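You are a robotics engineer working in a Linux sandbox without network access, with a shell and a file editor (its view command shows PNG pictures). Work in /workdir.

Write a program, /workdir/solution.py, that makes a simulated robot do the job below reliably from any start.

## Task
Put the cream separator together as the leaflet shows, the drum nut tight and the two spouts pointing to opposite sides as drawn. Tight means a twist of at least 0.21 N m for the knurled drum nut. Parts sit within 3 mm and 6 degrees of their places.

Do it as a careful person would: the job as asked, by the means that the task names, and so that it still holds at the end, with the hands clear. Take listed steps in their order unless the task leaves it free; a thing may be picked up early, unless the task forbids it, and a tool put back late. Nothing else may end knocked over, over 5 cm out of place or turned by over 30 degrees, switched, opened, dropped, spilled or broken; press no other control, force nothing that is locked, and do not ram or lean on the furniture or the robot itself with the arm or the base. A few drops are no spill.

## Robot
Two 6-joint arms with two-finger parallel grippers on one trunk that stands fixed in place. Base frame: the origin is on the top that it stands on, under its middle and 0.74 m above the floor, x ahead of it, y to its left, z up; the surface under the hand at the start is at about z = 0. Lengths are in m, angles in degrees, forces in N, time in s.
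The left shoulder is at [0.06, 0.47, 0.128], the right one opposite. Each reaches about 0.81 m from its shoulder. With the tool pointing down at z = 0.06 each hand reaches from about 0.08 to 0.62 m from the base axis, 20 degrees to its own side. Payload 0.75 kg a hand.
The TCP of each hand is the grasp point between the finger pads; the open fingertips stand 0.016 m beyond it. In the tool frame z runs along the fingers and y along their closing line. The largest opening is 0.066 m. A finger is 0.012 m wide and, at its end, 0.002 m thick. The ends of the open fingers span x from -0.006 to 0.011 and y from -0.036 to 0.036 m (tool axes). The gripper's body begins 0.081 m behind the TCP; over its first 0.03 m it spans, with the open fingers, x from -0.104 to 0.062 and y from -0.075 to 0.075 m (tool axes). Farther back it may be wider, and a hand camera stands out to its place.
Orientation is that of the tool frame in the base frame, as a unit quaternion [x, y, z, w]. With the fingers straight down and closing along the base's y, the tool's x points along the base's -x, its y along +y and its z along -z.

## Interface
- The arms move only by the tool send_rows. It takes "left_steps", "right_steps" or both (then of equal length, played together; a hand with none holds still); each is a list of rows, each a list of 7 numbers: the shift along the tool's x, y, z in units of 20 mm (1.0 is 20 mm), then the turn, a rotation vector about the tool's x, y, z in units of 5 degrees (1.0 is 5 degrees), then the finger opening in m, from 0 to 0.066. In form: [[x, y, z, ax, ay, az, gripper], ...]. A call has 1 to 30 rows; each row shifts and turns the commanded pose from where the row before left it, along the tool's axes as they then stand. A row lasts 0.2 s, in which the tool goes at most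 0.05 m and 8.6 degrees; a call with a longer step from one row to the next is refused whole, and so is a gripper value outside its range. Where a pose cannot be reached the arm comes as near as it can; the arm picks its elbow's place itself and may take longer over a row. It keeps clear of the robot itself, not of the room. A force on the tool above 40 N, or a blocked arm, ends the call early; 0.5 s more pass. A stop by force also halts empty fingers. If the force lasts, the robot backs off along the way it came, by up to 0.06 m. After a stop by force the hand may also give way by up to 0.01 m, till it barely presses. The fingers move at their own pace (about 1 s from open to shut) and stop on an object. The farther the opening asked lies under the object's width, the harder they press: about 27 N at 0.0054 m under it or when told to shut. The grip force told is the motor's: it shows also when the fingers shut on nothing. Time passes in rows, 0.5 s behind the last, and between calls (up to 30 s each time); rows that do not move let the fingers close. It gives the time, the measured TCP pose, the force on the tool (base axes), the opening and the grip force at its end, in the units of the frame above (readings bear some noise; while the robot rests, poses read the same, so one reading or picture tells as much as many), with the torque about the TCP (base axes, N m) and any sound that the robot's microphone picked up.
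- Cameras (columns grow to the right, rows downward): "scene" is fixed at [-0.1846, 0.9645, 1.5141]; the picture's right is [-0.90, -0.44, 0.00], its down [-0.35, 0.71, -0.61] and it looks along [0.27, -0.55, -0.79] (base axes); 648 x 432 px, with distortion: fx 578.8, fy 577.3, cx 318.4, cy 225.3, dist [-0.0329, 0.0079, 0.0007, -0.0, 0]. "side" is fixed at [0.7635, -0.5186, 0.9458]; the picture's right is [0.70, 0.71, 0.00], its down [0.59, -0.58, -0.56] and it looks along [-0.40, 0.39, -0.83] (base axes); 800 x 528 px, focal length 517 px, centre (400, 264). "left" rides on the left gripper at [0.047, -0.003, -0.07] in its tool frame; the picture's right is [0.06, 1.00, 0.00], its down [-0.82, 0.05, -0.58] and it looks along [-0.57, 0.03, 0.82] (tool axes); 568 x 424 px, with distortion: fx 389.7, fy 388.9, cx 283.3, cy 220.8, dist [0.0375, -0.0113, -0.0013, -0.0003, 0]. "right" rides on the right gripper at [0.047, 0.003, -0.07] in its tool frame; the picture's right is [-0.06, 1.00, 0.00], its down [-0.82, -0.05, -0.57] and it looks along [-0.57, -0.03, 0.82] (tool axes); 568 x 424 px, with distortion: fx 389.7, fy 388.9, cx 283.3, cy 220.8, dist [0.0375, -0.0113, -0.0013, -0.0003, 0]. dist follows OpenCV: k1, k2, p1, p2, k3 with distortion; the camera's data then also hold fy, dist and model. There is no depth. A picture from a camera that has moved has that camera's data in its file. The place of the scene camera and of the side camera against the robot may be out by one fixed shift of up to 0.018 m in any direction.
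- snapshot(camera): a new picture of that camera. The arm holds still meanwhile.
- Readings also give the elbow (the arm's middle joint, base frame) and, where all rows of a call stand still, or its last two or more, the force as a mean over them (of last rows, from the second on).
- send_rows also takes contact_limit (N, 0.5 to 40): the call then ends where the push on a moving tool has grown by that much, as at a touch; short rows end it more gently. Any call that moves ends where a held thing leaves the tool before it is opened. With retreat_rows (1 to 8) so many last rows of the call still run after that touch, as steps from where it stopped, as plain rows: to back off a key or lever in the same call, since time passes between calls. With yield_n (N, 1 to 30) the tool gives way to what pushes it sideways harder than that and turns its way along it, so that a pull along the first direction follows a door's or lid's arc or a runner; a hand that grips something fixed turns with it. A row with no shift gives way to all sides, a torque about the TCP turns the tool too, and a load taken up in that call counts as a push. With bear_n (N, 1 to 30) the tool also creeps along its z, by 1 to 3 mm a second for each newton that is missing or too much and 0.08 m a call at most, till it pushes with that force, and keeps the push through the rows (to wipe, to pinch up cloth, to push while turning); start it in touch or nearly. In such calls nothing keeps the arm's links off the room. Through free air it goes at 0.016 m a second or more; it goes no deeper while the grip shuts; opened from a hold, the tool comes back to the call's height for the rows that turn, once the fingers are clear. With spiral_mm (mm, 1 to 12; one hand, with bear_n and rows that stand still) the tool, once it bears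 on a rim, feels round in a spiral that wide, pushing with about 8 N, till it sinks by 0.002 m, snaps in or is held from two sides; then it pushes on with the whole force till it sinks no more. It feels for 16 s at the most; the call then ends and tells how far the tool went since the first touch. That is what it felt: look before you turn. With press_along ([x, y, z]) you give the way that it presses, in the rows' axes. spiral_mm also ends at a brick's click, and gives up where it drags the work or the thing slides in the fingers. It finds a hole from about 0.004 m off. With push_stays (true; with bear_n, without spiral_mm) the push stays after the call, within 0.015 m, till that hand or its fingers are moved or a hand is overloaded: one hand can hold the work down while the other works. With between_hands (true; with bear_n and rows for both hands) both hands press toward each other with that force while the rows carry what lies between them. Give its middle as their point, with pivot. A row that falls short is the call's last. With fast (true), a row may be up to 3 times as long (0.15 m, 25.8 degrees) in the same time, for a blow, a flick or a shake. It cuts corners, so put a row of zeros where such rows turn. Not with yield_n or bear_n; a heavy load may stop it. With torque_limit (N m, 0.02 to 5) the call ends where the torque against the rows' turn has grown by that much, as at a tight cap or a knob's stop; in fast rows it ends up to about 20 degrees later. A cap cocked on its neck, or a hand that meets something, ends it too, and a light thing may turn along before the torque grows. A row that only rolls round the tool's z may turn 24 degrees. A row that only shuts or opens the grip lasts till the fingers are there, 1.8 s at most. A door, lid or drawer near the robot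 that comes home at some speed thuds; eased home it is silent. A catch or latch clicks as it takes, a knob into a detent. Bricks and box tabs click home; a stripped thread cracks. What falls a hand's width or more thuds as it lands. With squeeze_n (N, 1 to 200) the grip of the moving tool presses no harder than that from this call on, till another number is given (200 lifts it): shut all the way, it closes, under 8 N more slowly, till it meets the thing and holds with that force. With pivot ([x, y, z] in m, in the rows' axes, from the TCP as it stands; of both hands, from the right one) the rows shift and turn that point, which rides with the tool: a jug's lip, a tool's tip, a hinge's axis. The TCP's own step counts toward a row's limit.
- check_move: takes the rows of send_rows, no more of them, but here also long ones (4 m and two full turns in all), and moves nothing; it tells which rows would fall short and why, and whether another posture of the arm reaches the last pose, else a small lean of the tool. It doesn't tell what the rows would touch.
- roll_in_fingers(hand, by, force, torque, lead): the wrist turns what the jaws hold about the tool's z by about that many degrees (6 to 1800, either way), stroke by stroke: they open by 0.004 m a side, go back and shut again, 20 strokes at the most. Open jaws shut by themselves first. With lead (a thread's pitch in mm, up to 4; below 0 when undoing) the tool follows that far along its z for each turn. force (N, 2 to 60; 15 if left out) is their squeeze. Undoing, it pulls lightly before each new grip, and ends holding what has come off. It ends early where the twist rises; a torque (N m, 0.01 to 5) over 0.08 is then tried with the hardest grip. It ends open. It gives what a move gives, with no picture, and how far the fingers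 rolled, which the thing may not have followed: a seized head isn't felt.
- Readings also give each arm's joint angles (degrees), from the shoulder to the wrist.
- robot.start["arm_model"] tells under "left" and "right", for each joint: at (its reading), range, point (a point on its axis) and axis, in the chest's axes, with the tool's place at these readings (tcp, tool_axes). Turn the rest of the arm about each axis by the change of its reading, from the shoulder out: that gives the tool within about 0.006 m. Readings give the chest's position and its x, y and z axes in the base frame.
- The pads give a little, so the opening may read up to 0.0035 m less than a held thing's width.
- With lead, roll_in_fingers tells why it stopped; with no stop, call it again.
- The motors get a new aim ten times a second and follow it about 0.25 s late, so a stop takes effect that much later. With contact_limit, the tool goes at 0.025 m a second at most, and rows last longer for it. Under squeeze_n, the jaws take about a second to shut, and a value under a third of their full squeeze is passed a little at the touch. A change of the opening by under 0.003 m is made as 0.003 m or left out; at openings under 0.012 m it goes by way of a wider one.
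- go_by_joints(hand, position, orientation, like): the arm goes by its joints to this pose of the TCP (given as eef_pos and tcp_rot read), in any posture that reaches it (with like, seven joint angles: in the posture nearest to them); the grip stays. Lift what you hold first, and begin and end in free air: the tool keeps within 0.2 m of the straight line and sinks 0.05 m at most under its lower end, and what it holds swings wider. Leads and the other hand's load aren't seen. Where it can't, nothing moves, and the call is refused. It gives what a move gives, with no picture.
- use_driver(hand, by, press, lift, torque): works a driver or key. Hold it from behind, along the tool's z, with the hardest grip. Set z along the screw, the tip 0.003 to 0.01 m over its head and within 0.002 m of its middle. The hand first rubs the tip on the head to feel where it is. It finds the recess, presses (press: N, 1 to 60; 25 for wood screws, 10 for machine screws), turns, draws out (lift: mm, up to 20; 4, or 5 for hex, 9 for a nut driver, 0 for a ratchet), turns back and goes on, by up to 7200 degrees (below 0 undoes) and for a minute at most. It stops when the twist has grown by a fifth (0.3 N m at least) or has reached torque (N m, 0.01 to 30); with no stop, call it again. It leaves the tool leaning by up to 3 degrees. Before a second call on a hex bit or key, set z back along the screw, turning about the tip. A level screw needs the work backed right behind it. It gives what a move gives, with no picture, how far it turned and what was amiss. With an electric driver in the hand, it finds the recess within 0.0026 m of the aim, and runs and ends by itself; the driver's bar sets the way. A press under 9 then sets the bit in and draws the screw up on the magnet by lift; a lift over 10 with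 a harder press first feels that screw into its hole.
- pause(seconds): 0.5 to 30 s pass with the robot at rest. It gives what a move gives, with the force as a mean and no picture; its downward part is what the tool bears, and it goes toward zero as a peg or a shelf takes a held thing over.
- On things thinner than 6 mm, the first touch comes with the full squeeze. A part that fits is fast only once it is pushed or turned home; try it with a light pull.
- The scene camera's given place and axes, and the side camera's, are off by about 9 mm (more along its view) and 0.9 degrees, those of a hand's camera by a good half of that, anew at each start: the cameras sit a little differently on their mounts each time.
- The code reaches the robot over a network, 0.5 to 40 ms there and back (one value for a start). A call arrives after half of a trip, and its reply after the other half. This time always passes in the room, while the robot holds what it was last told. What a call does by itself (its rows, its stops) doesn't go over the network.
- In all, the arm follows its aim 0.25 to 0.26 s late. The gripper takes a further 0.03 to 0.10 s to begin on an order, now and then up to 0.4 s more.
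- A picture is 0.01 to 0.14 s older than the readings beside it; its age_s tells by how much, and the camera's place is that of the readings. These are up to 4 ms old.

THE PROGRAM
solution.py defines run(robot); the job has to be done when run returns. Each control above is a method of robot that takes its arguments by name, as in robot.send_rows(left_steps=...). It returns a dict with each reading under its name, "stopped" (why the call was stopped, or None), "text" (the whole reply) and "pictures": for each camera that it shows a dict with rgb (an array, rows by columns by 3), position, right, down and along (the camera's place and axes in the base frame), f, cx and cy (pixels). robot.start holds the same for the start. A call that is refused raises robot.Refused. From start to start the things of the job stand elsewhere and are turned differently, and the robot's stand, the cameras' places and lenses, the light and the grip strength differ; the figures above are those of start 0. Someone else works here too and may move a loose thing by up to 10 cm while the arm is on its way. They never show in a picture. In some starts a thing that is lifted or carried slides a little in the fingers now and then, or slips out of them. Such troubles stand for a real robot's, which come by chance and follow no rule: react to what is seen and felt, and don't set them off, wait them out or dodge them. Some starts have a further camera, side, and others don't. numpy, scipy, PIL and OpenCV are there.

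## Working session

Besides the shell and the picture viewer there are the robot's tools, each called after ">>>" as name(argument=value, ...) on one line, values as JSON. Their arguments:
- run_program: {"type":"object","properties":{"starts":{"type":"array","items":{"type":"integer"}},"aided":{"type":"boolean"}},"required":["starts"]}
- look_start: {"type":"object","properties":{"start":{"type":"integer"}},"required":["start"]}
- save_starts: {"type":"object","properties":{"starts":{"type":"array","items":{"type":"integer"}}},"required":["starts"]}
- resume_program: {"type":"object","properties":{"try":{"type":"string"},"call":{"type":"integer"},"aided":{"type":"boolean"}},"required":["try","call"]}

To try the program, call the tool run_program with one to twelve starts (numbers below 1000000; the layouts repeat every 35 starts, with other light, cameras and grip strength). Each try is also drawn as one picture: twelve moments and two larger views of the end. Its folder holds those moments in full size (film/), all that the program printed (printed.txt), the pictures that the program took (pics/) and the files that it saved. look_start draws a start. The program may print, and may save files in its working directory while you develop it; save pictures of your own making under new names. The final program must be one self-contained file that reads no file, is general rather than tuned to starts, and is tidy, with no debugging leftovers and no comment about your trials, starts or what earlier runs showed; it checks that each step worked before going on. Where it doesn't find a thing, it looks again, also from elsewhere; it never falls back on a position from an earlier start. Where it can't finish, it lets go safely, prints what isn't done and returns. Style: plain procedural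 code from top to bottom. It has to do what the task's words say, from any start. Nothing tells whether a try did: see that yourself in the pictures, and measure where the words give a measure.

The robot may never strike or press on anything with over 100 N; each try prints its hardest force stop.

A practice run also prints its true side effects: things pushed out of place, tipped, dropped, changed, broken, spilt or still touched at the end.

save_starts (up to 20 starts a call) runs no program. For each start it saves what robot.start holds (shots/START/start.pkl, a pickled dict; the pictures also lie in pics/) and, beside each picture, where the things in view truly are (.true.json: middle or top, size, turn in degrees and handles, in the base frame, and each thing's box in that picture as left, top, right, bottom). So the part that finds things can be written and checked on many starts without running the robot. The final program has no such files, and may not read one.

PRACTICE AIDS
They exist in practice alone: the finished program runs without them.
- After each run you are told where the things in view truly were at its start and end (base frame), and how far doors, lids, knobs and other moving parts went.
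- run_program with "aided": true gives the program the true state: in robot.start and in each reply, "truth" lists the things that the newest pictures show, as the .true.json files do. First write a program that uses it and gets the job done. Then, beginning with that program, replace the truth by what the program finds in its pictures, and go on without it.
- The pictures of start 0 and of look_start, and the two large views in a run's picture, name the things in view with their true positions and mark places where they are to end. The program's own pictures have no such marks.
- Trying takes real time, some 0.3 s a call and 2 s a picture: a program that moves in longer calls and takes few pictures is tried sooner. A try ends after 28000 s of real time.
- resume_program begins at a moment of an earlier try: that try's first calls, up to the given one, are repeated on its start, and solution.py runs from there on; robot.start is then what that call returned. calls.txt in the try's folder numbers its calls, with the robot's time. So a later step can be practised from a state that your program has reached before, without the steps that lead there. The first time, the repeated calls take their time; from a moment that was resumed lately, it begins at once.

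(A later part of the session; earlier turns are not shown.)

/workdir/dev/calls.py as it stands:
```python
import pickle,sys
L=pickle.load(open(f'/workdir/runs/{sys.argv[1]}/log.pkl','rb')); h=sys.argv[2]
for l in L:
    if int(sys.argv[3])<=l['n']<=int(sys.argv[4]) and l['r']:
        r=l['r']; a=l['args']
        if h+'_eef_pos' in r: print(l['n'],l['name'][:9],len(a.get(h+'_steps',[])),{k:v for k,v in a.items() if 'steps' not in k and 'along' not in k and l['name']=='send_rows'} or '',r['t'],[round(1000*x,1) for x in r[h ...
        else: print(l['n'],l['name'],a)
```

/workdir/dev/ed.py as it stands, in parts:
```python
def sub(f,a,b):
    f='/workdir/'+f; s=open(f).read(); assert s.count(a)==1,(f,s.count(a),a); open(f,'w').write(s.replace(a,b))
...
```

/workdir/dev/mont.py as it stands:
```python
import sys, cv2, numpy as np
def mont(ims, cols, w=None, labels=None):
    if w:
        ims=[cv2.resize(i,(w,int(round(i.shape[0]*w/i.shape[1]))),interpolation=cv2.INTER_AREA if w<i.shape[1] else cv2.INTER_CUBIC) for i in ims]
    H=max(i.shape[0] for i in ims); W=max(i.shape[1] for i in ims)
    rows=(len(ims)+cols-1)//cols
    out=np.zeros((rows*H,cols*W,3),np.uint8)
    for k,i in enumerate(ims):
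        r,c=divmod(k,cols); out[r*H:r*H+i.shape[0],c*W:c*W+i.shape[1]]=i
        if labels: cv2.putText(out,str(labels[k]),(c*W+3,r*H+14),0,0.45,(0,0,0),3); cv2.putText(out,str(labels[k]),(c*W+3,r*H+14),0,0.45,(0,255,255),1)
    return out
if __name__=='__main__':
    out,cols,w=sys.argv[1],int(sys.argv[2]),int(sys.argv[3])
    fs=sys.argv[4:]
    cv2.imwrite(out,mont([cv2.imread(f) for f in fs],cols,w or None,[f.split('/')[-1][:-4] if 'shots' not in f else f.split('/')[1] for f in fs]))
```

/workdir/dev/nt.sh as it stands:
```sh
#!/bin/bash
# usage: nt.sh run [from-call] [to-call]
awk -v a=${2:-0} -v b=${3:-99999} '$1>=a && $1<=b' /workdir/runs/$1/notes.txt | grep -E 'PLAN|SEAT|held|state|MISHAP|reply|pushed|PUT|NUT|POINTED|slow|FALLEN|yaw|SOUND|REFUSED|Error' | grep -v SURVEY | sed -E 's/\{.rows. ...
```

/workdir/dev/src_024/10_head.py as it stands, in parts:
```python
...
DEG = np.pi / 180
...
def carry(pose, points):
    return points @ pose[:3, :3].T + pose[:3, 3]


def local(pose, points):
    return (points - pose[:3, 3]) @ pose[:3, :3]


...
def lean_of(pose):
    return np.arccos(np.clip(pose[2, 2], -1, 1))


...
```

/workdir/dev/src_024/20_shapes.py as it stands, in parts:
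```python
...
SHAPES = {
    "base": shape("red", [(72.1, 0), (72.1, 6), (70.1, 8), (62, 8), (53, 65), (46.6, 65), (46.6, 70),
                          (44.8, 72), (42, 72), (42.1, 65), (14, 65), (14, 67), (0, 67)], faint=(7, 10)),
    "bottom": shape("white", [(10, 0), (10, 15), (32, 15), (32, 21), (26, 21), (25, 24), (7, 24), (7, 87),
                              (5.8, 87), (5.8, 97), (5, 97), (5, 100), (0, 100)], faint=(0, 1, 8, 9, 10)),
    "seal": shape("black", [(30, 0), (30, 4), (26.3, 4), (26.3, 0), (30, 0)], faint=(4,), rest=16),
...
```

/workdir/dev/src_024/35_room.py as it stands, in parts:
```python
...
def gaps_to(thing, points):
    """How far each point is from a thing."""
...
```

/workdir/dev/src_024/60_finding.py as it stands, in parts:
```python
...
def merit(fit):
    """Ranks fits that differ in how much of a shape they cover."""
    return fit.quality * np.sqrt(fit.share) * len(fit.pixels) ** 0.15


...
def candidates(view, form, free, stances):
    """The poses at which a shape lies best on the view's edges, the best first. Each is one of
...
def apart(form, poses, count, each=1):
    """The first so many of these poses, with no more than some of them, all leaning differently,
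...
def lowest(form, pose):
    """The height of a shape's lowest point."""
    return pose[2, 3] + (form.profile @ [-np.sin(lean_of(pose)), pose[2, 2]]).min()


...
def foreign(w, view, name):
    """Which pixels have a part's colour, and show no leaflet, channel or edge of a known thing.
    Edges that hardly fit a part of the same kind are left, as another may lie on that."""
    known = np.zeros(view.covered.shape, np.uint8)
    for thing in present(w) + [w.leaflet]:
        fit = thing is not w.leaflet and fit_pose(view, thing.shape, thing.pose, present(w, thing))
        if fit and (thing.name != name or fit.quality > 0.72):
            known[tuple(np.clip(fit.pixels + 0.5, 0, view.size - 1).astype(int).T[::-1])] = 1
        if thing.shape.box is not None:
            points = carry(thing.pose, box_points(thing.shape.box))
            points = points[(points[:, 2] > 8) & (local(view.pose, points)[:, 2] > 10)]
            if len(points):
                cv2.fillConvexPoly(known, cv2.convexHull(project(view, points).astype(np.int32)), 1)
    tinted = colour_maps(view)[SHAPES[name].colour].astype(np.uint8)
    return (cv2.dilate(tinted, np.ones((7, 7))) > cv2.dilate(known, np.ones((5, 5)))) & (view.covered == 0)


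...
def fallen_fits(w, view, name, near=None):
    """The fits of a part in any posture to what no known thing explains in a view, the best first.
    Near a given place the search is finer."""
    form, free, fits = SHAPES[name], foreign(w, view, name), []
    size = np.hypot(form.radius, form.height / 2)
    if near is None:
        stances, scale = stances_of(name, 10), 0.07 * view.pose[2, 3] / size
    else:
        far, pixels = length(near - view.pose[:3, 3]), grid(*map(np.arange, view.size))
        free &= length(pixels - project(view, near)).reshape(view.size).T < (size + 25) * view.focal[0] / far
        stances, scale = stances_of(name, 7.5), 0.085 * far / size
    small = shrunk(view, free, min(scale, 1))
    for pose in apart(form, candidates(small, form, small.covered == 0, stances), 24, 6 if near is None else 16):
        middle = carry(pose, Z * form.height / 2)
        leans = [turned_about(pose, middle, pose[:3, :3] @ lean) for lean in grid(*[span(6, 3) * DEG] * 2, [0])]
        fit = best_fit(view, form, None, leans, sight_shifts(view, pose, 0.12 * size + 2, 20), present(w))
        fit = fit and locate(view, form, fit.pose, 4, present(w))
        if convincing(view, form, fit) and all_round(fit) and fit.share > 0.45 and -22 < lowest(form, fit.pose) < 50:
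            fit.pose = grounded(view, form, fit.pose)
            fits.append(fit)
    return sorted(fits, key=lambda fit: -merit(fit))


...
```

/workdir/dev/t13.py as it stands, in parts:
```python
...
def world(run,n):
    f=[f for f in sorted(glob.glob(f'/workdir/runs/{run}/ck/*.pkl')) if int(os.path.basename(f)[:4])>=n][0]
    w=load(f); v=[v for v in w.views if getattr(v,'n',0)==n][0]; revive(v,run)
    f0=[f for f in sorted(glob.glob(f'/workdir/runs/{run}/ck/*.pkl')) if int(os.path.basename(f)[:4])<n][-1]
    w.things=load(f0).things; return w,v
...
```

```bash
cd /workdir && python - <<'E'
import sys; sys.path.insert(0,'dev')
from ed import *
sub('src/60_finding.py','''    """Which pixels have a part's colour, and show no leaflet, channel or edge of a known thing.
    Edges that hardly fit a part of the same kind are left, as another may lie on that."""''','''    """Which pixels have a part's colour, and show no channel or edge of a known thing, nor the
    leaflet above where the part can cover it. Edges that hardly fit a part of the same kind are
    left, as another may lie on that."""''')
sub('src/60_finding.py','''            points = points[(points[:, 2] > 8) & (local(view.pose, points)[:, 2] > 10)]''','''            above = SHAPES[name].radius * 2 if thing is w.leaflet else 8
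            points = points[(points[:, 2] > above) & (local(view.pose, points)[:, 2] > 10)]''')
sub('src/60_finding.py','''    for pose in apart(form, candidates(small, form, small.covered == 0, stances), 24, 6 if near is None else 16):
''','''    poses = [pose for pose in candidates(small, form, small.covered == 0, stances)
             if gaps_to(w.leaflet, carry(pose, Z * form.height / 2)) > 0]
    for pose in apart(form, poses, 24, 6 if near is None else 16):
''')
E
cat > dev/t21.py <<'E'
import sys; sys.path.insert(0,'/workdir/dev')
from t13 import *
run=sys.argv[1]; name=sys.argv[2]; form=SHAPES[name]
for n in map(int,sys.argv[3:]):
    w,view=world(run,n); t=time.time()
    w.things=[t for t in w.things if t.state not in('held','gone')]
    F=fallen_fits(w,view,name)
    print(n,f'{time.time()-t:.0f}s',' | '.join(f'{f.pose[:3,3].round()} L{lean_of(f.pose)/DEG:.0f} q{f.quality:.2f} sh{f.share:.2f} low{lowest(form,f.pose):.0f} m{merit(f):.2f}' for f in F[:3]))
E
python dev/t21.py 024_start59 hood 295 297 299 301 303 305 & python dev/t20.py 44 45 47 52; wait
```

```text
44 k/0121_drop3.pkl disc [296. 229.  20.] lean 154 low 1 -> left aside tilt 133 w 51 cost 68 1.2s put [240. 150.  27.] lean 68 hand 65 low 4 (10 stances 3417 ways) 0.8s
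44 /0213_mishap.pkl skim spout [ 366. -203.   50.] lean 90 low -1 -> right direct tilt 49 w 7.6 cost 8 0.2s 
44 /0280_mishap.pkl HELD disc put [370. 128.  21.] lean 0 hand 35 low 21 (10 stances 3451 ways) 0.6s
45 k/0077_drop3.pkl disc [323.  33.  15.] lean 180 low -0 -> left aside tilt 140 w 51 cost 72 2.1s put [300.  30.  39.] lean 68 hand 72 low 15 (10 stances 3417 ways) 0.8s
45 k/0114_drop1.pkl seal [180.  60.   0.] lean 0 low 0 -> right direct tilt 0 w 3.7 cost 3 1.0s 
45 /0186_mishap.pkl HELD tap put [390.  60.   0.] lean 0 hand 63 low -0 (10 stances 3400 ways) 0.6s
47 /0120_drop11.pkl top disc [452. 227.  33.] lean 169 low 8 -> left aside tilt 126 w 51 cost 61 1.7s put [180.  90.  29.] lean 60 hand 66 low 7 (10 stances 3417 ways) 0.8s
47 /0254_mishap.pkl HELD bottom put [420.  30.   5.] lean 28 hand 56 low -0 (10 stances 3400 ways) 0.8s
52 /0078_drop12.pkl hood [421. 189.  62.] lean 180 low 0 -> left aside tilt 147 w 3.8 cost 77 2.4s put [330. 150.  31.] lean 84 hand 63 low 0 (10 stances 3400 ways) 1.0s
52 /0239_mishap.pkl distributor [300. 150.  -0.] lean 0 low -0 -> left direct tilt 21 w 20.2 cost 1 0.2s 
295 16s [562. 102.  31.] L90 q0.83 sh1.00 low-0 m1.80
297 14s [562. 102.  31.] L90 q0.72 sh1.00 low-0 m1.59
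299 16s [562. 101.  32.] L90 q0.70 sh1.00 low1 m1.55
301 13s 
303 15s 
305 13s [ 596. -121.   71.] L107 q0.56 sh1.00 low31 m1.19 | [ 596. -121.   72.] L107 q0.56 sh1.00 low31 m1.18 | [ 595. -120.   72.] L107 q0.55 sh1.00 low32 m1.17
```

```bash
cd /workdir && W=220 dev/nt.sh 024_start60 | grep -n -B6 -A6 'came down' | head -60; cat runs/024_start54/printed.txt | head -20
```

```text
105-404 748 held right q 0.6 share 0.3 change [0.1 -0.0 0.0] [-0.0 0. -0.0] fit-hold [0.0 0.0 -0.0] lean [0.1 0.1] w 6.3
106-409 759 state lower 8.8 [-0.4 -0.2 0.0] yaw -90.1 lean [-0.1 0.2] F [6.3, 9.7, 3.2]
107-410 760 state lower 1.6 [-0.1 -0.2 0.0] yaw -90.1 lean [-0.3 0.1] F [6.3, 10.1, 5.3]
108-414 765 SEAT cream spout 0.8 125 [-0.2 0.8 125.7] lean [-0.1 -0.0] mate [-0.1 0.5]
109-414 765 yaw cream spout True -90.5 -> -92.86
110-414 765 PLAN chamber standing [219. -344. 0.] lean 0 ('right', '', 'tilt', 28, 'place', 85, 'cost', 3.5)
111:419 773 MISHAP the fingers came down on the chamber
112-421 776 PLAN chamber standing [219. -344. 0.] lean 0 ('right', '', 'tilt', 28, 'place', 25, 'cost', 3.6)
113:426 783 MISHAP the fingers came down on the chamber
114-428 786 PLAN chamber standing [219. -344. 0.] lean 0 ('right', '', 'tilt', 28, 'place', 85, 'cost', 4.4)
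115-441 812 held left q 0.5 share 1.0 change [0.4 -0.2 -2.4] [1.1 -0.0 0.6] fit-hold [-0.6 0.6 0.5] lean [0.9 1.2] w 1.9
116-443 817 held right q 0.7 share 0.3 change [0.2 0.5 0.3] [-0.0 0.0 0.1] fit-hold [-0.0 -0.0 -0.] lean [0.9 1.2] w 1.9
117-450 835 state lower 14.5 [0.9 -0.2 2.0] yaw 100.1 lean [-0.7 -0.3] F [8.9, 10.4, 5.1]
118-451 836 state lower 3.5 [0.9 -0.2 2.2] yaw 100.0 lean [-0.9 -0.6] F [7.7, 9.7, 6.9]
119-455 842 SEAT chamber 0.7 171 [0.2 1.4 171.6] lean [-0.0 0.0] mate [0.1 0.9]
solution.py:436: RuntimeWarning: invalid value encountered in cast
  column, row = (np.clip((shifts @ motion[:, k].T + start[:, k]).astype(np.int32), 0, view.size[k] - 1)
calls 416 t 1356.8 cpu 649 steps 4
```

```bash
cd /workdir && cat dev/harness.py; cat dev/build.sh; cat dev/e3.py; cat dev/e36.py | wc -l
```

```text
# ===== practice harness (not part of the final program) =====
import pickle as _pickle, time as _time, traceback as _tb, os as _os, json as _json
np.set_printoptions(precision=2, suppress=True, linewidth=220)
_CFG = globals().get('_CFG', {})
_CFG.update(_CFG.get('per', {}).get(int(''.join(c for c in _os.environ.get('LAY', _os.getcwd().split('start')[-1]) if c.isdigit()) or -1), {}))
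class _Stop(BaseException): pass
_T0 = _time.time()
class _Logged:
    def __init__(s, robot, n=0):
        s._r = robot; s.start = robot.start; s.Refused = robot.Refused; s.n = n; s.t = robot.start.get('t', 0)
        s.log = [dict(n=n, name='start', args={}, r=s._strip(robot.start))]; s.last = robot.start
    def _strip(s, r):
        r = dict(r); r['pictures'] = {k: {a: b for a, b in v.items() if a != 'rgb'} for k, v in (r.get('pictures') or {}).items()}; return r
    def __getattr__(s, name):
        f = getattr(s._r, name)
        def call(**k):
            if _time.time() - _T0 > _CFG.get('limit', 11500): raise _Stop
            s.n += 1
            try: r = f(**k)
            except Exception as e:
                s.log.append(dict(n=s.n, name=name, args=k, r=None, err=str(e))); _note('REFUSED', name, str(e)[:200]); raise
            s.t = r.get('t', s.t); s.log.append(dict(n=s.n, name=name, args=k, r=s._strip(r)))
            if 't' in r: s.last = r
            head = r.get('text', '').split('t: ')[0].strip()
            if r.get('stopped') or (head and name != 'snapshot'): _note('  reply', name, (head or r['stopped'])[:300])
            for line in r.get('text', '').split('\n'):
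                if 'sound' in line.lower(): _note('  SOUND', line[:200])
            return r
        return call
    def save(s): _pickle.dump(s.log, open('log.pkl', 'wb'))
_R = None; _W = None
def _note(*a):
    open('notes.txt', 'a').write(f'{_R.n if _R else 0} {_R.t if _R else 0:.0f} ' + ' '.join(str(round(float(x), 2)) if isinstance(x, (float, np.floating)) else str(x) for x in a) + '\n')
def _wrap(name, after=None, before=None):
    if name not in globals(): return
    f = globals()[name]
    def g(*a, **k):
        b = before(*a, **k) if before else None
        r = f(*a, **k)
        if after: after(r, b, *a, **k)
        return r
    globals()[name] = g
def _pose(p): return f'{p[:3, 3]} lean {np.array([p[0, 2], p[1, 2]]) / DEG}'
def _overlay(w, view, extra=()):
    im = view.rgb[:, :, ::-1].copy()
    items = [(s.thing.shape, view.pose @ s.pose, f'{s.thing.name} {s.trust:.1f}', (0, 255, 0), s.thing) for s in view.sightings] + list(extra)
    for form, pose, label, col, th in items:
        px = project(view, visible_edges(view, form, pose, present(w, th) if th is not None else ())[0])
        for u in (px + .5).astype(int): im[u[1], u[0]] = col
        if len(px): u = tuple(px.mean(0).astype(int).tolist()); cv2.putText(im, label, (u[0] - 30, u[1]), 0, .4, (0, 0, 0), 3); cv2.putText(im, label, (u[0] - 30, u[1]), 0, .4, (0, 255, 255), 1)
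    _os.makedirs('ov', exist_ok=True); cv2.imwrite(f'ov/{view.n:04d}.jpg', im, [1, 88])
def _snap(view, b, w, arm):
    view.n, view.width = _R.n, arm.width; _os.makedirs('vw', exist_ok=True); cv2.imwrite(f'vw/{view.n:04d}.png', view.rgb[:, :, ::-1]); _overlay(w, view)
def _study(r, b, w, view, *a):
    _note('  view', view.n, view.arm.hand, 'play', view.play / DEG, ' '.join(f'{s.thing.name}:{s.trust:.2f}' + ('' if s.thing.state != 'seated' else str(((view.pose @ s.pose) - s.thing.pose)[:3, 3].round(1))) for s in view.sightings), 'missed', [t.name for t in present(w) if t.misses])
    _overlay(w, view)
def _held(ok, b, w, arm, step, view, *a):
    if not ok: _note('  held NOT SEEN', view.arm.hand); return
    fit = _FIT; view.held = (step.name, invert(view.pose) @ arm.held.pose)
    _note('  held', view.arm.hand, 'q %.2f share %.2f' % (fit.quality, fit.share), 'change', (arm.hold - b)[:3, 3], turn_between(b, arm.hold) / DEG, 'fit-hold', (view.pose @ _SIGHT.pose - arm.held.pose)[:3, 3], 'lean', arm.held.pose[:2, 2] / DEG, 'w', arm.width)
    _overlay(w, view, [(arm.held.shape, arm.held.pose, 'held', (255, 0, 255), arm.held)])
def _settle(r, b, w, arm, pose, point, *a):
    _note('  settle', _R.n - b[0], 'first', b[1], 'end', carry(tool_pose(arm), point) - carry(pose, point), turn_between(pose, tool_pose(arm)) / DEG)
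def _plan(p, b, w, thing, options):
    _note('PLAN', thing.name, thing.state, thing.pose[:3, 3].round(), 'lean', round(lean_of(thing.pose) / DEG), p and (p.arm.hand, 'ASIDE' * p.aside, 'tilt', round(p.tilt / DEG), 'place', round(p.place_yaw / DEG), 'cost', round(float(p.cost), 1)), 'cpu', _time.process_time() - b)
def _save(w, tag):
    d = Record(**{**vars(w), 'robot': None}); keep = [(v, dict(vars(v))) for v in w.views]; forget_pictures(w)
    _os.makedirs('ck', exist_ok=True); _pickle.dump((_R.n, d), open(f'ck/{_R.n:04d}_{tag}.pkl'.replace(' ', ''), 'wb'))
    for v, k in keep: vars(v).update(k)
    _note('CHECKPOINT', tag, 'cpu', round(_time.process_time()), _time.strftime('%H:%M:%S'), 'MB', __import__('resource').getrusage(0).ru_maxrss // 1024); _R.save()
    if tag == _CFG.get('stop'): raise _Stop
def _surveyed(r, b, w):
    _note('SURVEY', len(w.views), 'missing', missing(w), '|'.join(f'{t.name} {t.pose[:2, 3].round()} h{t.hits:.1f}' + (f' yaw {yaw_of(t.pose) / DEG:.0f}' if t.turned else '') for t in present(w)), 'leaflet', w.fixtures[-1].pose[:2, 3].round(), round(np.arctan2(-w.fixtures[-1].pose[0, 1], w.fixtures[-1].pose[1, 1]) / DEG))
    _save(w, 'survey')
def _seat(s, b, w, arm, step, thing, *a):
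    _note('SEAT', step.name, bool(s) and round(_FIT.quality, 2), step.seat, _pose(moved(thing.pose, -w.base.pose[:3, 3])), 'mate', (mate_of(w, step).pose - w.base.pose)[:2, 3]); _overlay(w, w.views[-1], [(thing.shape, thing.pose, '', (255, 0, 255), thing)])
_wrap('snapshot', _snap); _wrap('study', _study); _wrap('survey', _surveyed); _wrap('look_at_seat', _seat); _wrap('push_to_middle', lambda *a: _note('  pushed'))
def _made(s, b, view, thing, fit):
    global _FIT, _SIGHT
    if thing.state in ('held', 'loose'): _FIT, _SIGHT = fit, s
_wrap('make_sighting', _made)
_wrap('turn_nut', lambda r, b, w, arm, step, h, n: _note('  NUT', h, n, 'twist', r))
_wrap('point_spout', lambda r, b, w, step, t: _note('  POINTED', step.name, yaw_of(t.pose) / DEG))
_wrap('clear_way', lambda r, b, *a: _time.process_time() - b > 1.5 and _note('  slow way', r and len(r), _time.process_time() - b), lambda *a: _time.process_time())
_wrap('put_down', lambda r, b, w, arm: _note('  PUT DOWN', b.name, b.state, b.pose[:3, 3].round(), 'lean', round(lean_of(b.pose) / DEG)), lambda w, arm: arm.held)
_wrap('fallen_fits', lambda r, b, w, v, name, *a: _note('  FALLEN?', name, v.n, len(r), *[f'{f.pose[:3, 3].round()} {f.pose[:3, 2]} q{f.quality:.2f}' for f in r[:1]], 'cpu', _time.process_time() - b), lambda *a: _time.process_time())
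def _fallen(r, b, w, v, name):
    t = w.things[-1]
    if len(w.things) > b and t.state == 'loose': _note('  FALLEN', name, _pose(t.pose), 'axis', t.pose[:3, 2], 'low', lowest(t.shape, t.pose)); _overlay(w, w.views[-1], [(t.shape, t.pose, 'fallen', (255, 0, 255), t)])
_wrap('sight_fallen', _fallen, lambda w, *a: len(w.things))
_wrap('measure_hold', _held, lambda w, arm, *a: arm.hold.copy())
_wrap('find_yaw', lambda r, b, w, thing, views: _note('  yaw', thing.name, r, b / DEG, '->', yaw_of(thing.pose) / DEG), lambda w, thing, views: yaw_of(thing.pose))
_wrap('press_down', lambda r, b, w, arm, **k: _state(arm, _STEP, f'press {k}') if arm.held and not w.plan.aside else _note('  state press', carry(tool_pose(arm), TIPS)))
def _stepped(w, step, *a):
    global _STEP; _STEP = step
_wrap('settle', _settle, lambda w, arm, pose, point, *a: (_R.n, carry(tool_pose(arm), point) - carry(pose, point)))
_wrap('cheapest_plan', _plan, lambda *a: _time.process_time())
_wrap('set_fingers', lambda r, b, w, arm, *a: _note('  fingers', a, 'width', arm.width, 'force', _R.last[arm.hand + '_grip_force']))
def _state(arm, step, tag):
    p = tool_pose(arm) @ arm.hold
    _note('  state', tag, (p - seat_of(_W, step, 0))[:3, 3], 'yaw', yaw_of(p) / DEG, 'lean', p[:2, 2] / DEG, 'F', _R.last[arm.hand + '_force'], 'M', _R.last[arm.hand + '_moment'], 'w', arm.width)
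_wrap('lower', lambda r, b, w, arm, start, way: _state(arm, _STEP, f'lower {way:.1f}'))
_wrap('pick_up', lambda r, b, w, step: _save(w, f'hold{len(w.stack)}'))
_wrap('do_step', lambda r, b, w, *a: _save(w, f'done{len(w.stack)}'), _stepped)
_wrap('bring', lambda r, b, w, *a: _save(w, f'entry{len(w.stack)}'))
def _swung(r, b, w, arm, step, grip, height, start, end):
    want = seat_of(w, step, w.plan.seat_yaw + end, height + PITCH * (end - start) / (360 * DEG)) @ grip
    _note('  swing', round(start / DEG), round(end / DEG), r, 'twist', arm.twist, 'F', _R.last[arm.hand + '_force'], 'M', _R.last[arm.hand + '_moment'], 'w', arm.width, 'lag', turn_between(want, tool_pose(arm)) / DEG, (tool_pose(arm) - want)[:3, 3])
_wrap('swing', _swung)
_wrap('measure_height', lambda r, b, w, arm, step, thing, h: (_note('  height', h, '->', r, _pose(moved(thing.pose, -w.base.pose[:3, 3]))), _overlay(w, w.views[-1], [(thing.shape, thing.pose, '', (255, 0, 255), thing)])))
_mishap_init = lambda s, *a: (_note('MISHAP', *a), Exception.__init__(s, *a))[1]
Mishap.__init__ = _mishap_init
def _load(robot):
    n, w = _pickle.load(open(_CFG['resume'], 'rb')); w.robot = robot; robot.n = n
    for t in w.things + w.fixtures: t.shape = SHAPES[t.name]; vars(t).setdefault('tried', [])
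    vars(w).setdefault('last_seen', {}); vars(w).setdefault('leaflet', [t for t in w.fixtures if t.name == 'leaflet'][0]); vars(w).setdefault('placed', None)
    for h, a in w.arms.items():
        for k, v in vars(make_arm(h)).items(): vars(a).setdefault(k, v)
    return w
if 'only' in _CFG:
    class _Steps(list):
        def __getitem__(s, k): return [list(s)[i] for i in _CFG['only']][k] if isinstance(k, slice) else list(s)[k]
    STEPS = _Steps(STEPS)
def _woke(w, *a):
    global _W; _W = w
if _CFG.get('resume'): wake = _load; survey = lambda w: None
_wrap('wake', _woke)
_run = run
def run(robot):
    global _R
    _R = robot = _Logged(robot)
    try: globals().get('experiment', _run)(robot)
    except _Stop: pass
    except Exception: print(_tb.format_exc()[-700:]); _note(_tb.format_exc())
    finally:
        if _W is not None: _CFG['stop'] = None; _save(_W, 'end')
        print('calls', robot.n, 't', robot.t, 'cpu', round(_time.process_time()), 'steps', _W and len(_W.stack))
#!/bin/bash
# usage: dev/build.sh "dict(stop='done1', resume='...')" [extra.py]
cd /workdir; (cat src/*.py; echo; echo "_CFG = ${1:-dict()}"; cat $2 dev/harness.py) > solution.py; python -m py_compile solution.py
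def persist(w, action, step):
    for attempt in range(_CFG.get('tries', 5)):
        try:
            if attempt and w.plan:
                _save(w, 'mishap'); back_off(w)
            return action(w, step)
        except Mishap as mishap:
            reason = str(mishap)
            if 'not found' in reason: break
    _save(w, 'giveup')
    raise Mishap(reason)
_search = search
def search(w, found, unseen, limit): _search(w, found, unseen, limit if not w.floor == 0 else min(limit, _CFG.get('views', 8)))
30
```

```bash
cd /workdir && awk '$1>=414 && $1<=436' runs/024_start60/notes.txt | cut -c1-260; python dev/calls.py 024_start60 right 415 434 | cut -c1-250; python dev/mont.py dev/v/a.png 3 500 runs/024_start60/ov/04{16,18,23,25,30,32}.jpg 2>&1 | tail -1; ls runs/024_start60/ov | sed -n '/041/,/044/p'
```

```text
414 765   view 414 right play [-0.01 -0.01 -0.01 -0.    0.01  0.  ] nut:0.99 hood:0.99[ 0.4  0.  -0.2] skim spout:0.96[ 0.2  0.1 -0.3] missed []
414 765 SEAT cream spout 0.85 125 [ -0.21   0.87 125.77] lean [-0.16 -0.09] mate [-0.13  0.53]
414 765   yaw cream spout True -90.54 -> -92.86
414 765 CHECKPOINT done15 cpu 119 10:49:37 MB 331
414 765 PLAN chamber standing [ 219. -344.    0.] lean 0 ('right', '', 'tilt', 28, 'place', 85, 'cost', 3.5) cpu 0.09
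416 769   view 416 right play [-0.01  0.03  0.02 -0.   -0.02  0.07] holder:0.70 chamber:0.90 tap:0.93 missed []
418 772   view 418 right play [ 0.03 -0.03 -0.02  0.08 -0.06 -0.01] base:0.97[-0.1 -0.1 -0.1] chamber:0.93 skim spout:0.86[0.1 0.3 0.3] missed []
419 773 MISHAP the fingers came down on the chamber
419 773 CHECKPOINT mishap cpu 120 10:50:09 MB 331
420 774   fingers (22,) width 21.6 force 0.1
421 776 PLAN chamber standing [ 219. -344.    0.] lean 0 ('right', '', 'tilt', 28, 'place', 25, 'cost', 3.6) cpu 0.07
423 779   view 423 right play [ 0.01  0.    0.02  0.03 -0.03 -0.01] bowl:0.93 chamber:0.96 missed ['holder']
425 781   view 425 right play [-0.02 -0.01 -0.02 -0.05 -0.03  0.  ] chamber:0.96 missed ['holder']
426 783 MISHAP the fingers came down on the chamber
426 783 CHECKPOINT mishap cpu 121 10:50:45 MB 331
427 784   fingers (22,) width 21.5 force 0.0
428 786 PLAN chamber standing [ 219. -344.    0.] lean 0 ('right', '', 'tilt', 28, 'place', 85, 'cost', 4.4) cpu 0.29
430 788   view 430 right play [0.01 0.02 0.04 0.03 0.04 0.02] bowl:0.96 chamber:0.93 missed ['holder']
432 791   view 432 right play [ 0.    0.01  0.04  0.04 -0.01 -0.02] bowl:0.92 chamber:0.96 missed ['holder']
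436 800   settle 3 first [-6.93 -5.97  0.44] end [-1.62  1.25  0.4 ] [-0.62  0.37  1.39]
415 send_rows 16  769.4 [195.7, -401.3, 121.5] F [2.9, 2.1, 2.3] w 66.0 0.0 
416 snapshot {'camera': 'right'}
417 send_rows 6  771.5 [181.8, -318.9, 65.8] F [0.0, -2.4, 4.2] w 21.6 0.1 
418 snapshot {'camera': 'right'}
419 send_rows 8  773.4 [180.2, -318.8, 48.8] F [-0.3, -1.9, 5.4] w 21.6 0.1 
420 send_rows 1 {'squeeze_n': 200} 774.1 [180.0, -318.8, 48.6] F [-0.4, -2.2, 4.6] w 21.6 0.1 
421 send_rows 6  775.9 [182.7, -321.0, 83.0] F [0.9, -0.1, -6.2] w 21.6 0.1 
422 send_rows 10  779.0 [167.5, -358.4, 134.7] F [-1.1, 2.1, -3.5] w 65.8 0.1 
423 snapshot {'camera': 'right'}
424 send_rows 6  781.1 [235.9, -391.3, 72.4] F [-2.9, 2.2, 4.7] w 21.5 0.2 
425 snapshot {'camera': 'right'}
426 send_rows 9  783.3 [230.5, -388.1, 49.2] F [-1.3, -1.1, 3.9] w 21.5 0.0 
427 send_rows 1 {'squeeze_n': 200} 784.0 [230.4, -388.2, 49.0] F [-1.5, -0.6, 5.6] w 21.5 0.0 
428 send_rows 6  785.7 [228.5, -391.7, 83.5] F [1.2, -0.9, -4.5] w 21.5 0.1 
429 send_rows 8  788.5 [146.6, -315.2, 119.9] F [1.5, -4.2, -2.0] w 66.0 0.1 
430 snapshot {'camera': 'right'}
431 send_rows 6  790.6 [232.1, -288.6, 71.0] F [-2.2, -4.3, -0.4] w 21.6 0.1 
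432 snapshot {'camera': 'right'}
433 send_rows 9  793.2 [227.2, -291.2, 41.0] F [-0.5, 1.2, 4.1] w 21.6 0.1 
434 send_rows 8  795.4 [228.5, -288.4, 41.2] F [-0.6, 1.1, 3.7] w 21.6 0.1 
0041.jpg
0043.jpg
0045.jpg
0047.jpg
0050.jpg
0052.jpg
0054.jpg
0056.jpg
0058.jpg
0060.jpg
0062.jpg
0064.jpg
0066.jpg
0068.jpg
0070.jpg
0072.jpg
0075.jpg
0077.jpg
0079.jpg
0084.jpg
0086.jpg
0093.jpg
0097.jpg
0100.jpg
0102.jpg
0104.jpg
0112.jpg
0119.jpg
0122.jpg
0124.jpg
0126.jpg
0133.jpg
0146.jpg
0148.jpg
0150.jpg
0157.jpg
0171.jpg
0173.jpg
0175.jpg
0180.jpg
0182.jpg
0191.jpg
0193.jpg
0195.jpg
0202.jpg
0204.jpg
0213.jpg
0215.jpg
0217.jpg
0224.jpg
0234.jpg
0236.jpg
0238.jpg
0245.jpg
0257.jpg
0259.jpg
0261.jpg
0266.jpg
0275.jpg
0277.jpg
0279.jpg
0284.jpg
0292.jpg
0294.jpg
0296.jpg
0306.jpg
0308.jpg
0310.jpg
0312.jpg
0318.jpg
0329.jpg
0331.jpg
0333.jpg
0338.jpg
0345.jpg
0347.jpg
0349.jpg
0354.jpg
0363.jpg
0365.jpg
0367.jpg
0375.jpg
0377.jpg
0386.jpg
0389.jpg
0391.jpg
0393.jpg
0400.jpg
0402.jpg
0404.jpg
0414.jpg
0416.jpg
0418.jpg
0423.jpg
0425.jpg
0430.jpg
0432.jpg
0441.jpg
```

```bash
cd /workdir && for r in runs/01[6-9]* runs/02[0-2]*; do n=$(grep -c ' NUT' $r/notes.txt 2>/dev/null); echo "$r nut=$n mishaps=$(grep -c MISHAP $r/notes.txt) $(tail -2 $r/printed.txt | tr '\n' ' ' | cut -c1-150)"; done; cat src/10_head.py src/50_model.py
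```

```text
runs/016_start0 nut=0 mishaps=1  calls 68 t 133.5 cpu 22 steps 0 
runs/016_start13 nut=0 mishaps=1  calls 80 t 162.4 cpu 25 steps 1 
runs/017_start0 nut=0 mishaps=1  calls 87 t 167.1 cpu 26 steps 1 
runs/017_start13 nut=0 mishaps=1  calls 84 t 166.5 cpu 28 steps 1 
runs/017_start16 nut=0 mishaps=1  calls 120 t 257.6 cpu 35 steps 3 
runs/017_start30 nut=0 mishaps=1  calls 73 t 151.8 cpu 27 steps 1 
runs/018_start0 nut=0 mishaps=4 calls 230 t 530.5 cpu 23 steps 5 
runs/019_start10 nut=0 mishaps=3 calls 186 t 380.1 cpu 37 steps 5 
runs/019_start3 nut=0 mishaps=3 calls 341 t 664.0 cpu 53 steps 11 
runs/019_start4 nut=0 mishaps=3 calls 349 t 700.9 cpu 55 steps 11 
runs/019_start5 nut=0 mishaps=3 calls 74 t 158.0 cpu 24 steps 0 
runs/019_start6 nut=0 mishaps=3 calls 65 t 118.8 cpu 23 steps 0 
runs/019_start7 nut=0 mishaps=4 calls 344 t 683.7 cpu 52 steps 11 
runs/019_start8 nut=0 mishaps=3 calls 211 t 433.4 cpu 39 steps 5 
runs/019_start9 nut=0 mishaps=5 calls 225 t 499.2 cpu 39 steps 5 
runs/020_start11 nut=0 mishaps=2 Not done, from the nut on: the nut is not found. calls 266 t 541.0 cpu 36 steps 3 
runs/020_start12 nut=0 mishaps=1  calls 32 t 56.8 cpu 6 steps 0 
runs/020_start14 nut=0 mishaps=4 Not done, from the seal on: the seal is out of reach. calls 130 t 239.5 cpu 34 steps 1 
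runs/020_start15 nut=0 mishaps=2 Not done, from the nut on: the nut is not found. calls 248 t 517.4 cpu 36 steps 3 
runs/020_start17 nut=0 mishaps=2 Not done, from the nut on: the nut is not found. calls 333 t 639.3 cpu 45 steps 3 
runs/020_start19 nut=0 mishaps=3 Not done, from the nut on: the nut is not found. calls 206 t 369.4 cpu 41 steps 3 
runs/020_start20 nut=0 mishaps=0 calls 194 t 344.8 cpu 41 steps 6 
runs/020_start21 nut=0 mishaps=0 calls 181 t 324.7 cpu 38 steps 6 
runs/020_start22 nut=0 mishaps=5 Not done, from the tap on: there is no clear way. calls 182 t 330.7 cpu 39 steps 5 
runs/020_start23 nut=0 mishaps=2 Not done, from the skim spout on: the skim spout is not found. calls 75 t 131.8 cpu 20 steps 0 
runs/020_start24 nut=0 mishaps=5 Not done, from the float on: there is no clear way. calls 143 t 265.5 cpu 41 steps 3 
runs/020_start26 nut=0 mishaps=4 Not done, from the bowl on: the fingers did not get the bowl. calls 153 t 274.9 cpu 33 steps 4 
runs/021_start17 nut=0 mishaps=0 calls 337 t 620.5 cpu 3 steps 3 
runs/022_start27 nut=20 mishaps=0 calls 476 t 860.2 cpu 73 steps 13 
runs/022_start28 nut=0 mishaps=0  calls 108 t 182.4 cpu 27 steps 1 
runs/022_start29 nut=22 mishaps=0 The cream separator is put together. calls 625 t 1152.7 cpu 102 steps 20 
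runs/022_start31 nut=22 mishaps=8 The right hand may not be clear: the skim spout is not seen in the hand. calls 578 t 1053.9 cpu 97 steps 14 
runs/022_start32 nut=23 mishaps=4 calls 620 t 1147.4 cpu 100 steps 15 
runs/022_start33 nut=22 mishaps=2 The cream separator is put together. calls 693 t 1288.6 cpu 131 steps 20 
runs/022_start34 nut=22 mishaps=1 calls 610 t 1122.3 cpu 107 steps 18 
runs/022_start36 nut=0 mishaps=1 Stopped, since the right hand does not find the base. Not done: bottom, seal, distributor, disc, top disc, hood, nut, skim spout, cream spout, chamber
runs/022_start37 nut=22 mishaps=1 calls 637 t 1165.0 cpu 117 steps 18 
runs/022_start38 nut=0 mishaps=7 Stopped, since the disc does not go in. Not done: disc, top disc, hood, nut, skim spout, cream spout, chamber, float, bowl, tap. calls 271 t 608.9 cpu
runs/022_start39 nut=22 mishaps=2 The cream separator is put together. calls 636 t 1155.9 cpu 109 steps 20 
runs/022_start40 nut=22 mishaps=0 The cream separator is put together. calls 667 t 1223.6 cpu 114 steps 20 
"""Puts the cream separator together.

All parts are found and measured by fitting their outlines in the pictures of the hand cameras.
The same fits calibrate the arms. Lengths are in mm and angles in radians unless a name or a
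comment says otherwise; a pose is a 4 x 4 matrix.
"""
from types import SimpleNamespace as Record

import cv2
import numpy as np
from scipy.sparse.csgraph import dijkstra
from scipy.spatial import cKDTree
from scipy.spatial.transform import Rotation

DEG = np.pi / 180
X, Y, Z = np.eye(3)
HANDS = ("left", "right")


class Mishap(Exception):
    """Something did not go as meant; the step in hand is begun again."""


# ---------------------------------------------------------------------------------------------
# Poses and kinematics

SHOULDER = {"left": np.array([60.0, 470.0, 128.0]), "right": np.array([60.0, -470.0, 128.0])}
JOINT_SIGNS = {"left": np.array([-1, 1, 1, -1, 1, -1]), "right": np.ones(6)}
UPPER_ARM = np.array([60.0, 0.0, 300.0])
FOREARM = 300.0
WRIST_TO_TOOL = 199.7
JOINT_RANGE = np.array([[-170, -100, 16, -165, 12, -170], [170, 67, 172, 165, 123, 170]]) * DEG


def frame(position=(0, 0, 0), rotation=np.eye(3)):
    pose = np.eye(4)
    pose[:3, :3], pose[:3, 3] = rotation, position
    return pose


def turn(vector):
    """The rotation matrix of a rotation vector."""
    return cv2.Rodrigues(np.array(vector, float))[0]


def turn_between(start, end):
    """The rotation vector, in outer axes, that takes one pose's axes to another's."""
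    return Rotation.from_matrix(end[:3, :3] @ start[:3, :3].T).as_rotvec()


def moved(pose, shift=(0, 0, 0), spin=(0, 0, 0)):
    """The pose shifted, and turned about its own origin, both in outer axes."""
    return frame(pose[:3, 3] + shift, turn(spin) @ pose[:3, :3])


def raised(pose, height):
    return moved(pose, height * Z)


def turned_about(pose, centre, spin):
    return frame(centre, turn(spin)) @ frame(-centre) @ pose


def carry(pose, points):
    return points @ pose[:3, :3].T + pose[:3, 3]


def local(pose, points):
    return (points - pose[:3, 3]) @ pose[:3, :3]


def invert(pose):
    return np.linalg.inv(pose)


def length(vectors):
    return np.linalg.norm(vectors, axis=-1)


def unit(vectors):
    return vectors / np.maximum(length(vectors), 1e-12)[..., None]


def wrap(angle):
    return (angle + np.pi) % (2 * np.pi) - np.pi


def yaw_of(pose):
    return np.arctan2(pose[1, 0] - pose[0, 1], pose[0, 0] + pose[1, 1])


def lean_of(pose):
    return np.arccos(np.clip(pose[2, 2], -1, 1))


def aligned(pose, other):
    """The pose moved onto the origin and z axis of another, without a turn about that axis."""
    axis = np.cross(pose[:3, 2], other[:3, 2])
    angle = np.arctan2(length(axis), pose[:3, 2] @ other[:3, 2])
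    return frame(other[:3, 3], turn(unit(axis) * angle) @ pose[:3, :3])


def pointing(yaw, tilt):
    """Tool axes with a level closing line and the fingers tilted from straight down toward yaw."""
    return turn(yaw * Z) @ turn((np.pi - tilt) * Y)


def grid(*axes):
    return np.stack(np.meshgrid(*axes, indexing="ij"), -1).reshape(-1, len(axes)).astype(float)


def span(half, step):
    count = int(round(half / step))
    return np.arange(-count, count + 1) * step


def chain(hand, q):
    """The tool's pose at these joint angles, each joint's axis, and a point on each axis."""
    waist = turn(q[0] * Z)
    upper = waist @ turn(q[1] * Y)
    fore = upper @ turn(q[2] * Y)
    rolled = fore @ turn(q[3] * Z)
    tool = rolled @ turn(q[4] * Y) @ turn(q[5] * Z)
    shoulder = SHOULDER[hand]
    elbow = shoulder + upper @ UPPER_ARM
    wrist = elbow + FOREARM * fore[:, 2]
    axes = np.array([Z, waist[:, 1], waist[:, 1], fore[:, 2], rolled[:, 1], tool[:, 2]])
    points = np.array([shoulder, shoulder, elbow, wrist, wrist, wrist])
    return frame(wrist + WRIST_TO_TOOL * tool[:, 2], tool), axes, points


def unchain(hand, pose):
    """The joint angles for a tool pose, elbow up; None where the arm is too short."""
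    wrist = pose[:3, 3] - WRIST_TO_TOOL * pose[:3, 2] - SHOULDER[hand]
    upper, crook = length(UPPER_ARM), np.arctan2(UPPER_ARM[0], UPPER_ARM[2])
    cosine = (wrist @ wrist - upper ** 2 - FOREARM ** 2) / (2 * upper * FOREARM)
    if abs(cosine) > 1:
        return None
    bend = np.arccos(cosine)
    waist = np.arctan2(wrist[1], wrist[0])
    rise = (np.arctan2(length(wrist[:2]), wrist[2])
            - np.arctan2(FOREARM * np.sin(bend), upper + FOREARM * cosine))
    rest = (turn(waist * Z) @ turn((rise + bend) * Y)).T @ pose[:3, :3]
    return np.array([waist, rise - crook, bend + crook, np.arctan2(rest[1, 2], rest[0, 2]),
                     np.arccos(np.clip(rest[2, 2], -1, 1)), np.arctan2(rest[2, 1], -rest[2, 0])])


def true_joints(arm):
    return arm.read + arm.offsets


def tool_pose(arm, q=None):
    """Where the tool truly is, by the arm's calibration."""
    return arm.stand @ chain(arm.hand, true_joints(arm) if q is None else q)[0]


def joints_for(arm, pose):
    """The true joint angles that put the tool at this pose; None if they are out of range."""
    q = unchain(arm.hand, invert(arm.stand) @ pose)
    return q if q is not None and joint_room(arm, q) > 0 else None


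def joint_room(arm, q):
    """How far the nearest joint is from the end of its range."""
    read = q - arm.offsets
    return min((read - JOINT_RANGE[0]).min(), (JOINT_RANGE[1] - read).min(), q[2] - 24 * DEG, read[2] - 22 * DEG)


def read_pose(reading, hand):
    return frame(1000 * np.array(reading[hand + "_eef_pos"]),
                 Rotation.from_quat(reading[hand + "_tcp_rot"]).as_matrix())


def read_joints(reading, hand):
    """The joint readings, made finer with the help of the pose reading."""
    q = np.array(reading[hand + "_joint angles"])[[0, 1, 3, 4, 5, 6]] * DEG * JOINT_SIGNS[hand]
    pose, axes, points = chain(hand, q)
    told = read_pose(reading, hand)
    rows = np.vstack([np.cross(axes, pose[:3, 3] - points).T, axes.T * 900, np.eye(6) * 1200])
    gaps = np.r_[told[:3, 3] - pose[:3, 3], turn_between(pose, told) * 900, np.zeros(6)]
    return q + np.linalg.lstsq(rows * np.r_[[10] * 3, [1] * 9][:, None],
                               gaps * np.r_[[10] * 3, [1] * 9], rcond=None)[0]


# ---------------------------------------------------------------------------------------------
# Calibrating the arms on what their cameras see

ERROR_SIZES = np.r_[[3 * DEG] * 6, [4.0] * 3, [0.4 * DEG] * 2, [0.3] * 3, [0.2 * DEG] * 3]
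PLAY = np.array([0.06, 0.06, 0.08, 0.1, 0.1, 0.1]) * DEG      # what a joint differs from view to view


def find_mount(arm, picture):
    """Measures where the hand's camera sits, from the open fingers in its picture."""
    view = make_view(picture)
    if arm.told_mount is None:
        arm.told_mount = invert(chain(arm.hand, arm.read)[0]) @ view.told
    view.pose = arm.told_mount
    fingers = shape("black", edges=mirrored(polyline(*finger_corners(arm.width))))
    poses = ranked_poses(view, fingers, [frame(shift) for shift in grid(*[span(16, 8)] * 3)],
                         grid(*[span(4.2, 0.6)] * 3))
    fits = [fit_pose(view, fingers, pose, (), spread(5.0, 0.4 * DEG), (3, 3, 2, 2, 1.5, 1, 1, 1)) for pose in poses[:30]]
    fit = max(filter(None, fits), key=lambda fit: fit.quality)
    if fit.quality > arm.mount_quality:
        arm.seen_mount = arm.mount = invert(fit.pose) @ arm.told_mount
        arm.mount_quality = fit.quality
        arm.blank = Record(focal=view.focal, centre=view.centre, lens=view.lens, size=view.size,
                           covered=finger_cover(view, arm))


def finger_cover(view, arm):
    """The pixels that the hand's own fingers cover."""
    bare = Record(**{**vars(view), "pose": arm.mount})
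    corners = finger_corners(arm.width)
    flare = corners[0] + [[0, 60, -40], [3, 60, -14], [3, 6.3, -14]]
    root = corners[-1] + np.array([[-9, 2.5, -24], [0, 60, -24]])
    cover = np.zeros(view.rgb.shape[:2], np.uint8)
    for side in (1, -1):
        pixels = project(bare, np.vstack([flare, corners, root]) * [1, side, 1])
        cv2.fillPoly(cover, [pixels.round().astype(np.int32)], 1)
    return cv2.dilate(cover, cv2.getStructuringElement(cv2.MORPH_ELLIPSE, (9, 9)))


def hand_view(arm, picture):
    view = make_view(picture)
    view.arm, view.q = arm, unchain(arm.hand, view.told @ invert(arm.told_mount))
    view.play, view.sightings = np.zeros(6), []
    view.pose, view.covered = camera_pose(view)[0], finger_cover(view, arm)
    return view


def camera_pose(view):
    """Where the camera was by the calibration, and its twist for each of the arm's errors."""
    arm = view.arm
    tool, axes, points = chain(arm.hand, view.q + arm.errors[:6] + view.play)
    tool = arm.stand @ tool
    camera = tool @ arm.mount
    turns = np.vstack([axes @ arm.stand[:3, :3].T, X, Y, tool[:3, :3].T])
    pivots = np.vstack([carry(arm.stand, points), [SHOULDER[arm.hand]] * 2, [camera[:3, 3]] * 3])
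    twists = np.zeros((17, 6))
    twists[np.r_[:6, 9:11, 14:17]] = np.c_[np.cross(pivots, turns), turns]
    twists[6:9, :3], twists[11:14, :3] = np.eye(3), tool[:3, :3].T
    return camera, twists


def loosened(weight, ray, across, along):
    """The weight of a measured pose with some more doubt across its ray and, as a share, along it."""
    doubts = spread(across, 0.25 * DEG)
    doubts[:3, :3] += np.outer(ray, ray) * along ** 2
    return np.linalg.solve(np.eye(6) + weight @ doubts, weight)


def make_sighting(view, thing, fit):
    """A fit as a measurement in the camera's axes, no surer than shapes are known."""
    ray = fit.pose[:3, 3] - view.pose[:3, 3]
    weight = loosened(fit.information, ray, 0.1 + 0.0004 * length(ray), 0.004)
    axes = np.kron(np.eye(2), view.pose[:3, :3])
    return Record(thing=thing, pose=invert(view.pose) @ fit.unbiased, weight=axes.T @ weight @ axes, trust=1.0)


def add_sighting(view, thing, fit):
    view.sightings.append(make_sighting(view, thing, fit))


def calibrate(w, rounds=2):
    """Adjusts the arms' errors and the places of the things that were seen standing."""
    views = [view for view in w.views if view.sightings]
    things = list({id(s.thing): s.thing for view in views for s in view.sightings}.values())
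    column = {id(thing): 34 + 2 * index for index, thing in enumerate(things)}
    size = 34 + 2 * len(things)
    prior = np.r_[ERROR_SIZES, ERROR_SIZES, [300.0] * (size - 34)] ** -2
    for _ in range(rounds):
        matrix, pull, plays = np.diag(prior), np.zeros(size), []
        pull[:34] = -prior[:34] * np.r_[w.arms["left"].errors, w.arms["right"].errors]
        for view in views:
            view.pose, twists = camera_pose(view)
            axes = np.kron(np.eye(2), view.pose[:3, :3])
            used = np.r_[17 * HANDS.index(view.arm.hand) + np.arange(17),
                         [column[id(s.thing)] + k for s in view.sightings for k in (0, 1)]]
            block, force = np.zeros((len(used),) * 2), np.zeros(len(used))
            for index, sighting in enumerate(view.sightings):
                pose = view.pose @ sighting.pose
                gap = np.r_[sighting.thing.pose[:3, 3] - pose[:3, 3], pose[1, 2], -pose[0, 2], 0]
                rows = np.zeros((len(used), 6))
                rows[:17] = twists
                rows[:17, :3] += np.cross(twists[:, 3:], pose[:3, 3])
                rows[17 + 2 * index:19 + 2 * index, :2] = -np.eye(2)
                weight = axes @ sighting.weight @ axes.T
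                if view.adjusted:
                    sighting.trust = 1 / (1 + gap @ weight @ gap / 16)
                weighted = rows @ weight * sighting.trust
                block, force = block + weighted @ rows.T, force + weighted @ gap
            play = np.linalg.solve(block[:6, :6] + np.diag(PLAY ** -2),
                                   np.c_[force[:6] - view.play / PLAY ** 2, block[:6]])
            matrix[np.ix_(used, used)] += block - block[:, :6] @ play[:, 1:]
            pull[used] += force - block[:, :6] @ play[:, 0]
            plays.append((used, play))
        spreads = np.linalg.inv(matrix)
        step = spreads @ pull
        for view, (used, play) in zip(views, plays):
            view.play, view.adjusted = view.play + play[:, 0] - play[:, 1:] @ step[used], True
        for thing in things:
            thing.pose[:2, 3] += step[column[id(thing)]:][:2]
        for index, arm in enumerate(w.arms.values()):
            own = slice(17 * index, 17 * index + 17)
            errors = arm.errors = arm.errors + step[own]
            shoulder = frame(SHOULDER[arm.hand])
            arm.stand = moved(shoulder, errors[6:9], np.r_[errors[9:11], 0]) @ invert(shoulder)
            arm.mount = moved(arm.seen_mount, errors[11:14], errors[14:17])
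    w.spreads, w.columns = spreads, column
    for view in w.views:
        view.pose = camera_pose(view)[0]
        view.arm.offsets = view.arm.errors[:6] + view.play


def doubt(w, view, thing):
    """How far a thing may be from where a view should show it, by what the calibration knows."""
    twists = camera_pose(view)[1]
    rows = np.zeros((len(w.spreads), 3))
    rows[17 * HANDS.index(view.arm.hand):][:17] = twists[:, :3] + np.cross(twists[:, 3:], thing.pose[:3, 3])
    if id(thing) in w.columns:
        rows[w.columns[id(thing)]:][:2, :2] = -np.eye(2)
    return 2 + 2.5 * np.sqrt(np.linalg.eigvalsh(rows.T @ w.spreads @ rows).max())
```

```bash
cd /workdir && grep CHECKPOINT runs/021_start17/notes.txt | tail -5; grep -c swing runs/021_start17/notes.txt; grep CHECKPOINT runs/022_start29/notes.txt | grep -E 'survey|done|end' | awk '{print $1,$2,$4,$7}' | tr '\n' ';'; echo; grep CHECKPOINT runs/018_start0/notes.txt | grep -E 'survey|done|end' | awk '{print $1,$2,$4,$7}' | tr '\n' ';'; echo;  grep CHECKPOINT runs/024_start64/notes.txt | grep -E 'survey|done|end' | awk '{print $1,$2,$4,$7}' | tr '\n' ';'; awk 'length>120 {print FILENAME": "FNR}' src/*.py
```

```text
337 620 CHECKPOINT end cpu 3 03:11:37 MB 123
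39
40 80 survey 04:03:52;66 128 done1 04:06:18;87 172 done2 04:09:27;112 218 done3 04:12:23;136 263 done4 04:15:29;159 304 done5 04:18:47;179 338 done6 04:21:25;200 376 done7 04:23:52;219 409 done8 04:25:52;241 448 done9 04:28:12;263 488 done10 04:30:49;278 516 done11 04:32:50;301 553 done12 04:43:29;321 587 done13 04:48:16;502 909 done14 06:32:14;521 949 done15 06:35:40;543 990 done16 06:39:02;560 1023 done17 06:41:28;576 1051 done18 06:43:22;596 1089 done19 06:46:03;618 1129 done20 06:49:08;625 1153 end 06:50:12;
93 184 done2 ;174 419 done3 ;208 480 done4 ;230 530 done5 ;230 530 end ;
56 104 survey 09:57:52;82 153 done1 10:01:10;99 187 done2 10:03:39;129 241 done3 10:07:24;153 285 done4 10:10:26;175 325 done5 10:13:28;199 369 done6 10:16:41;222 409 done7 10:19:58;244 448 done8 10:22:50;261 481 done9 10:25:36;284 523 done10 10:29:38;301 554 done11 10:32:23;324 593 done12 10:38:34;349 637 done13 10:43:59;372 689 done14 10:47:57;398 737 done15 10:51:43;423 786 done16 10:55:22;444 825 done17 10:58:09;467 871 done18 11:01:09;487 909 done19 11:04:06;494 933 end 11:05:20;src/50_model.py: 19
```

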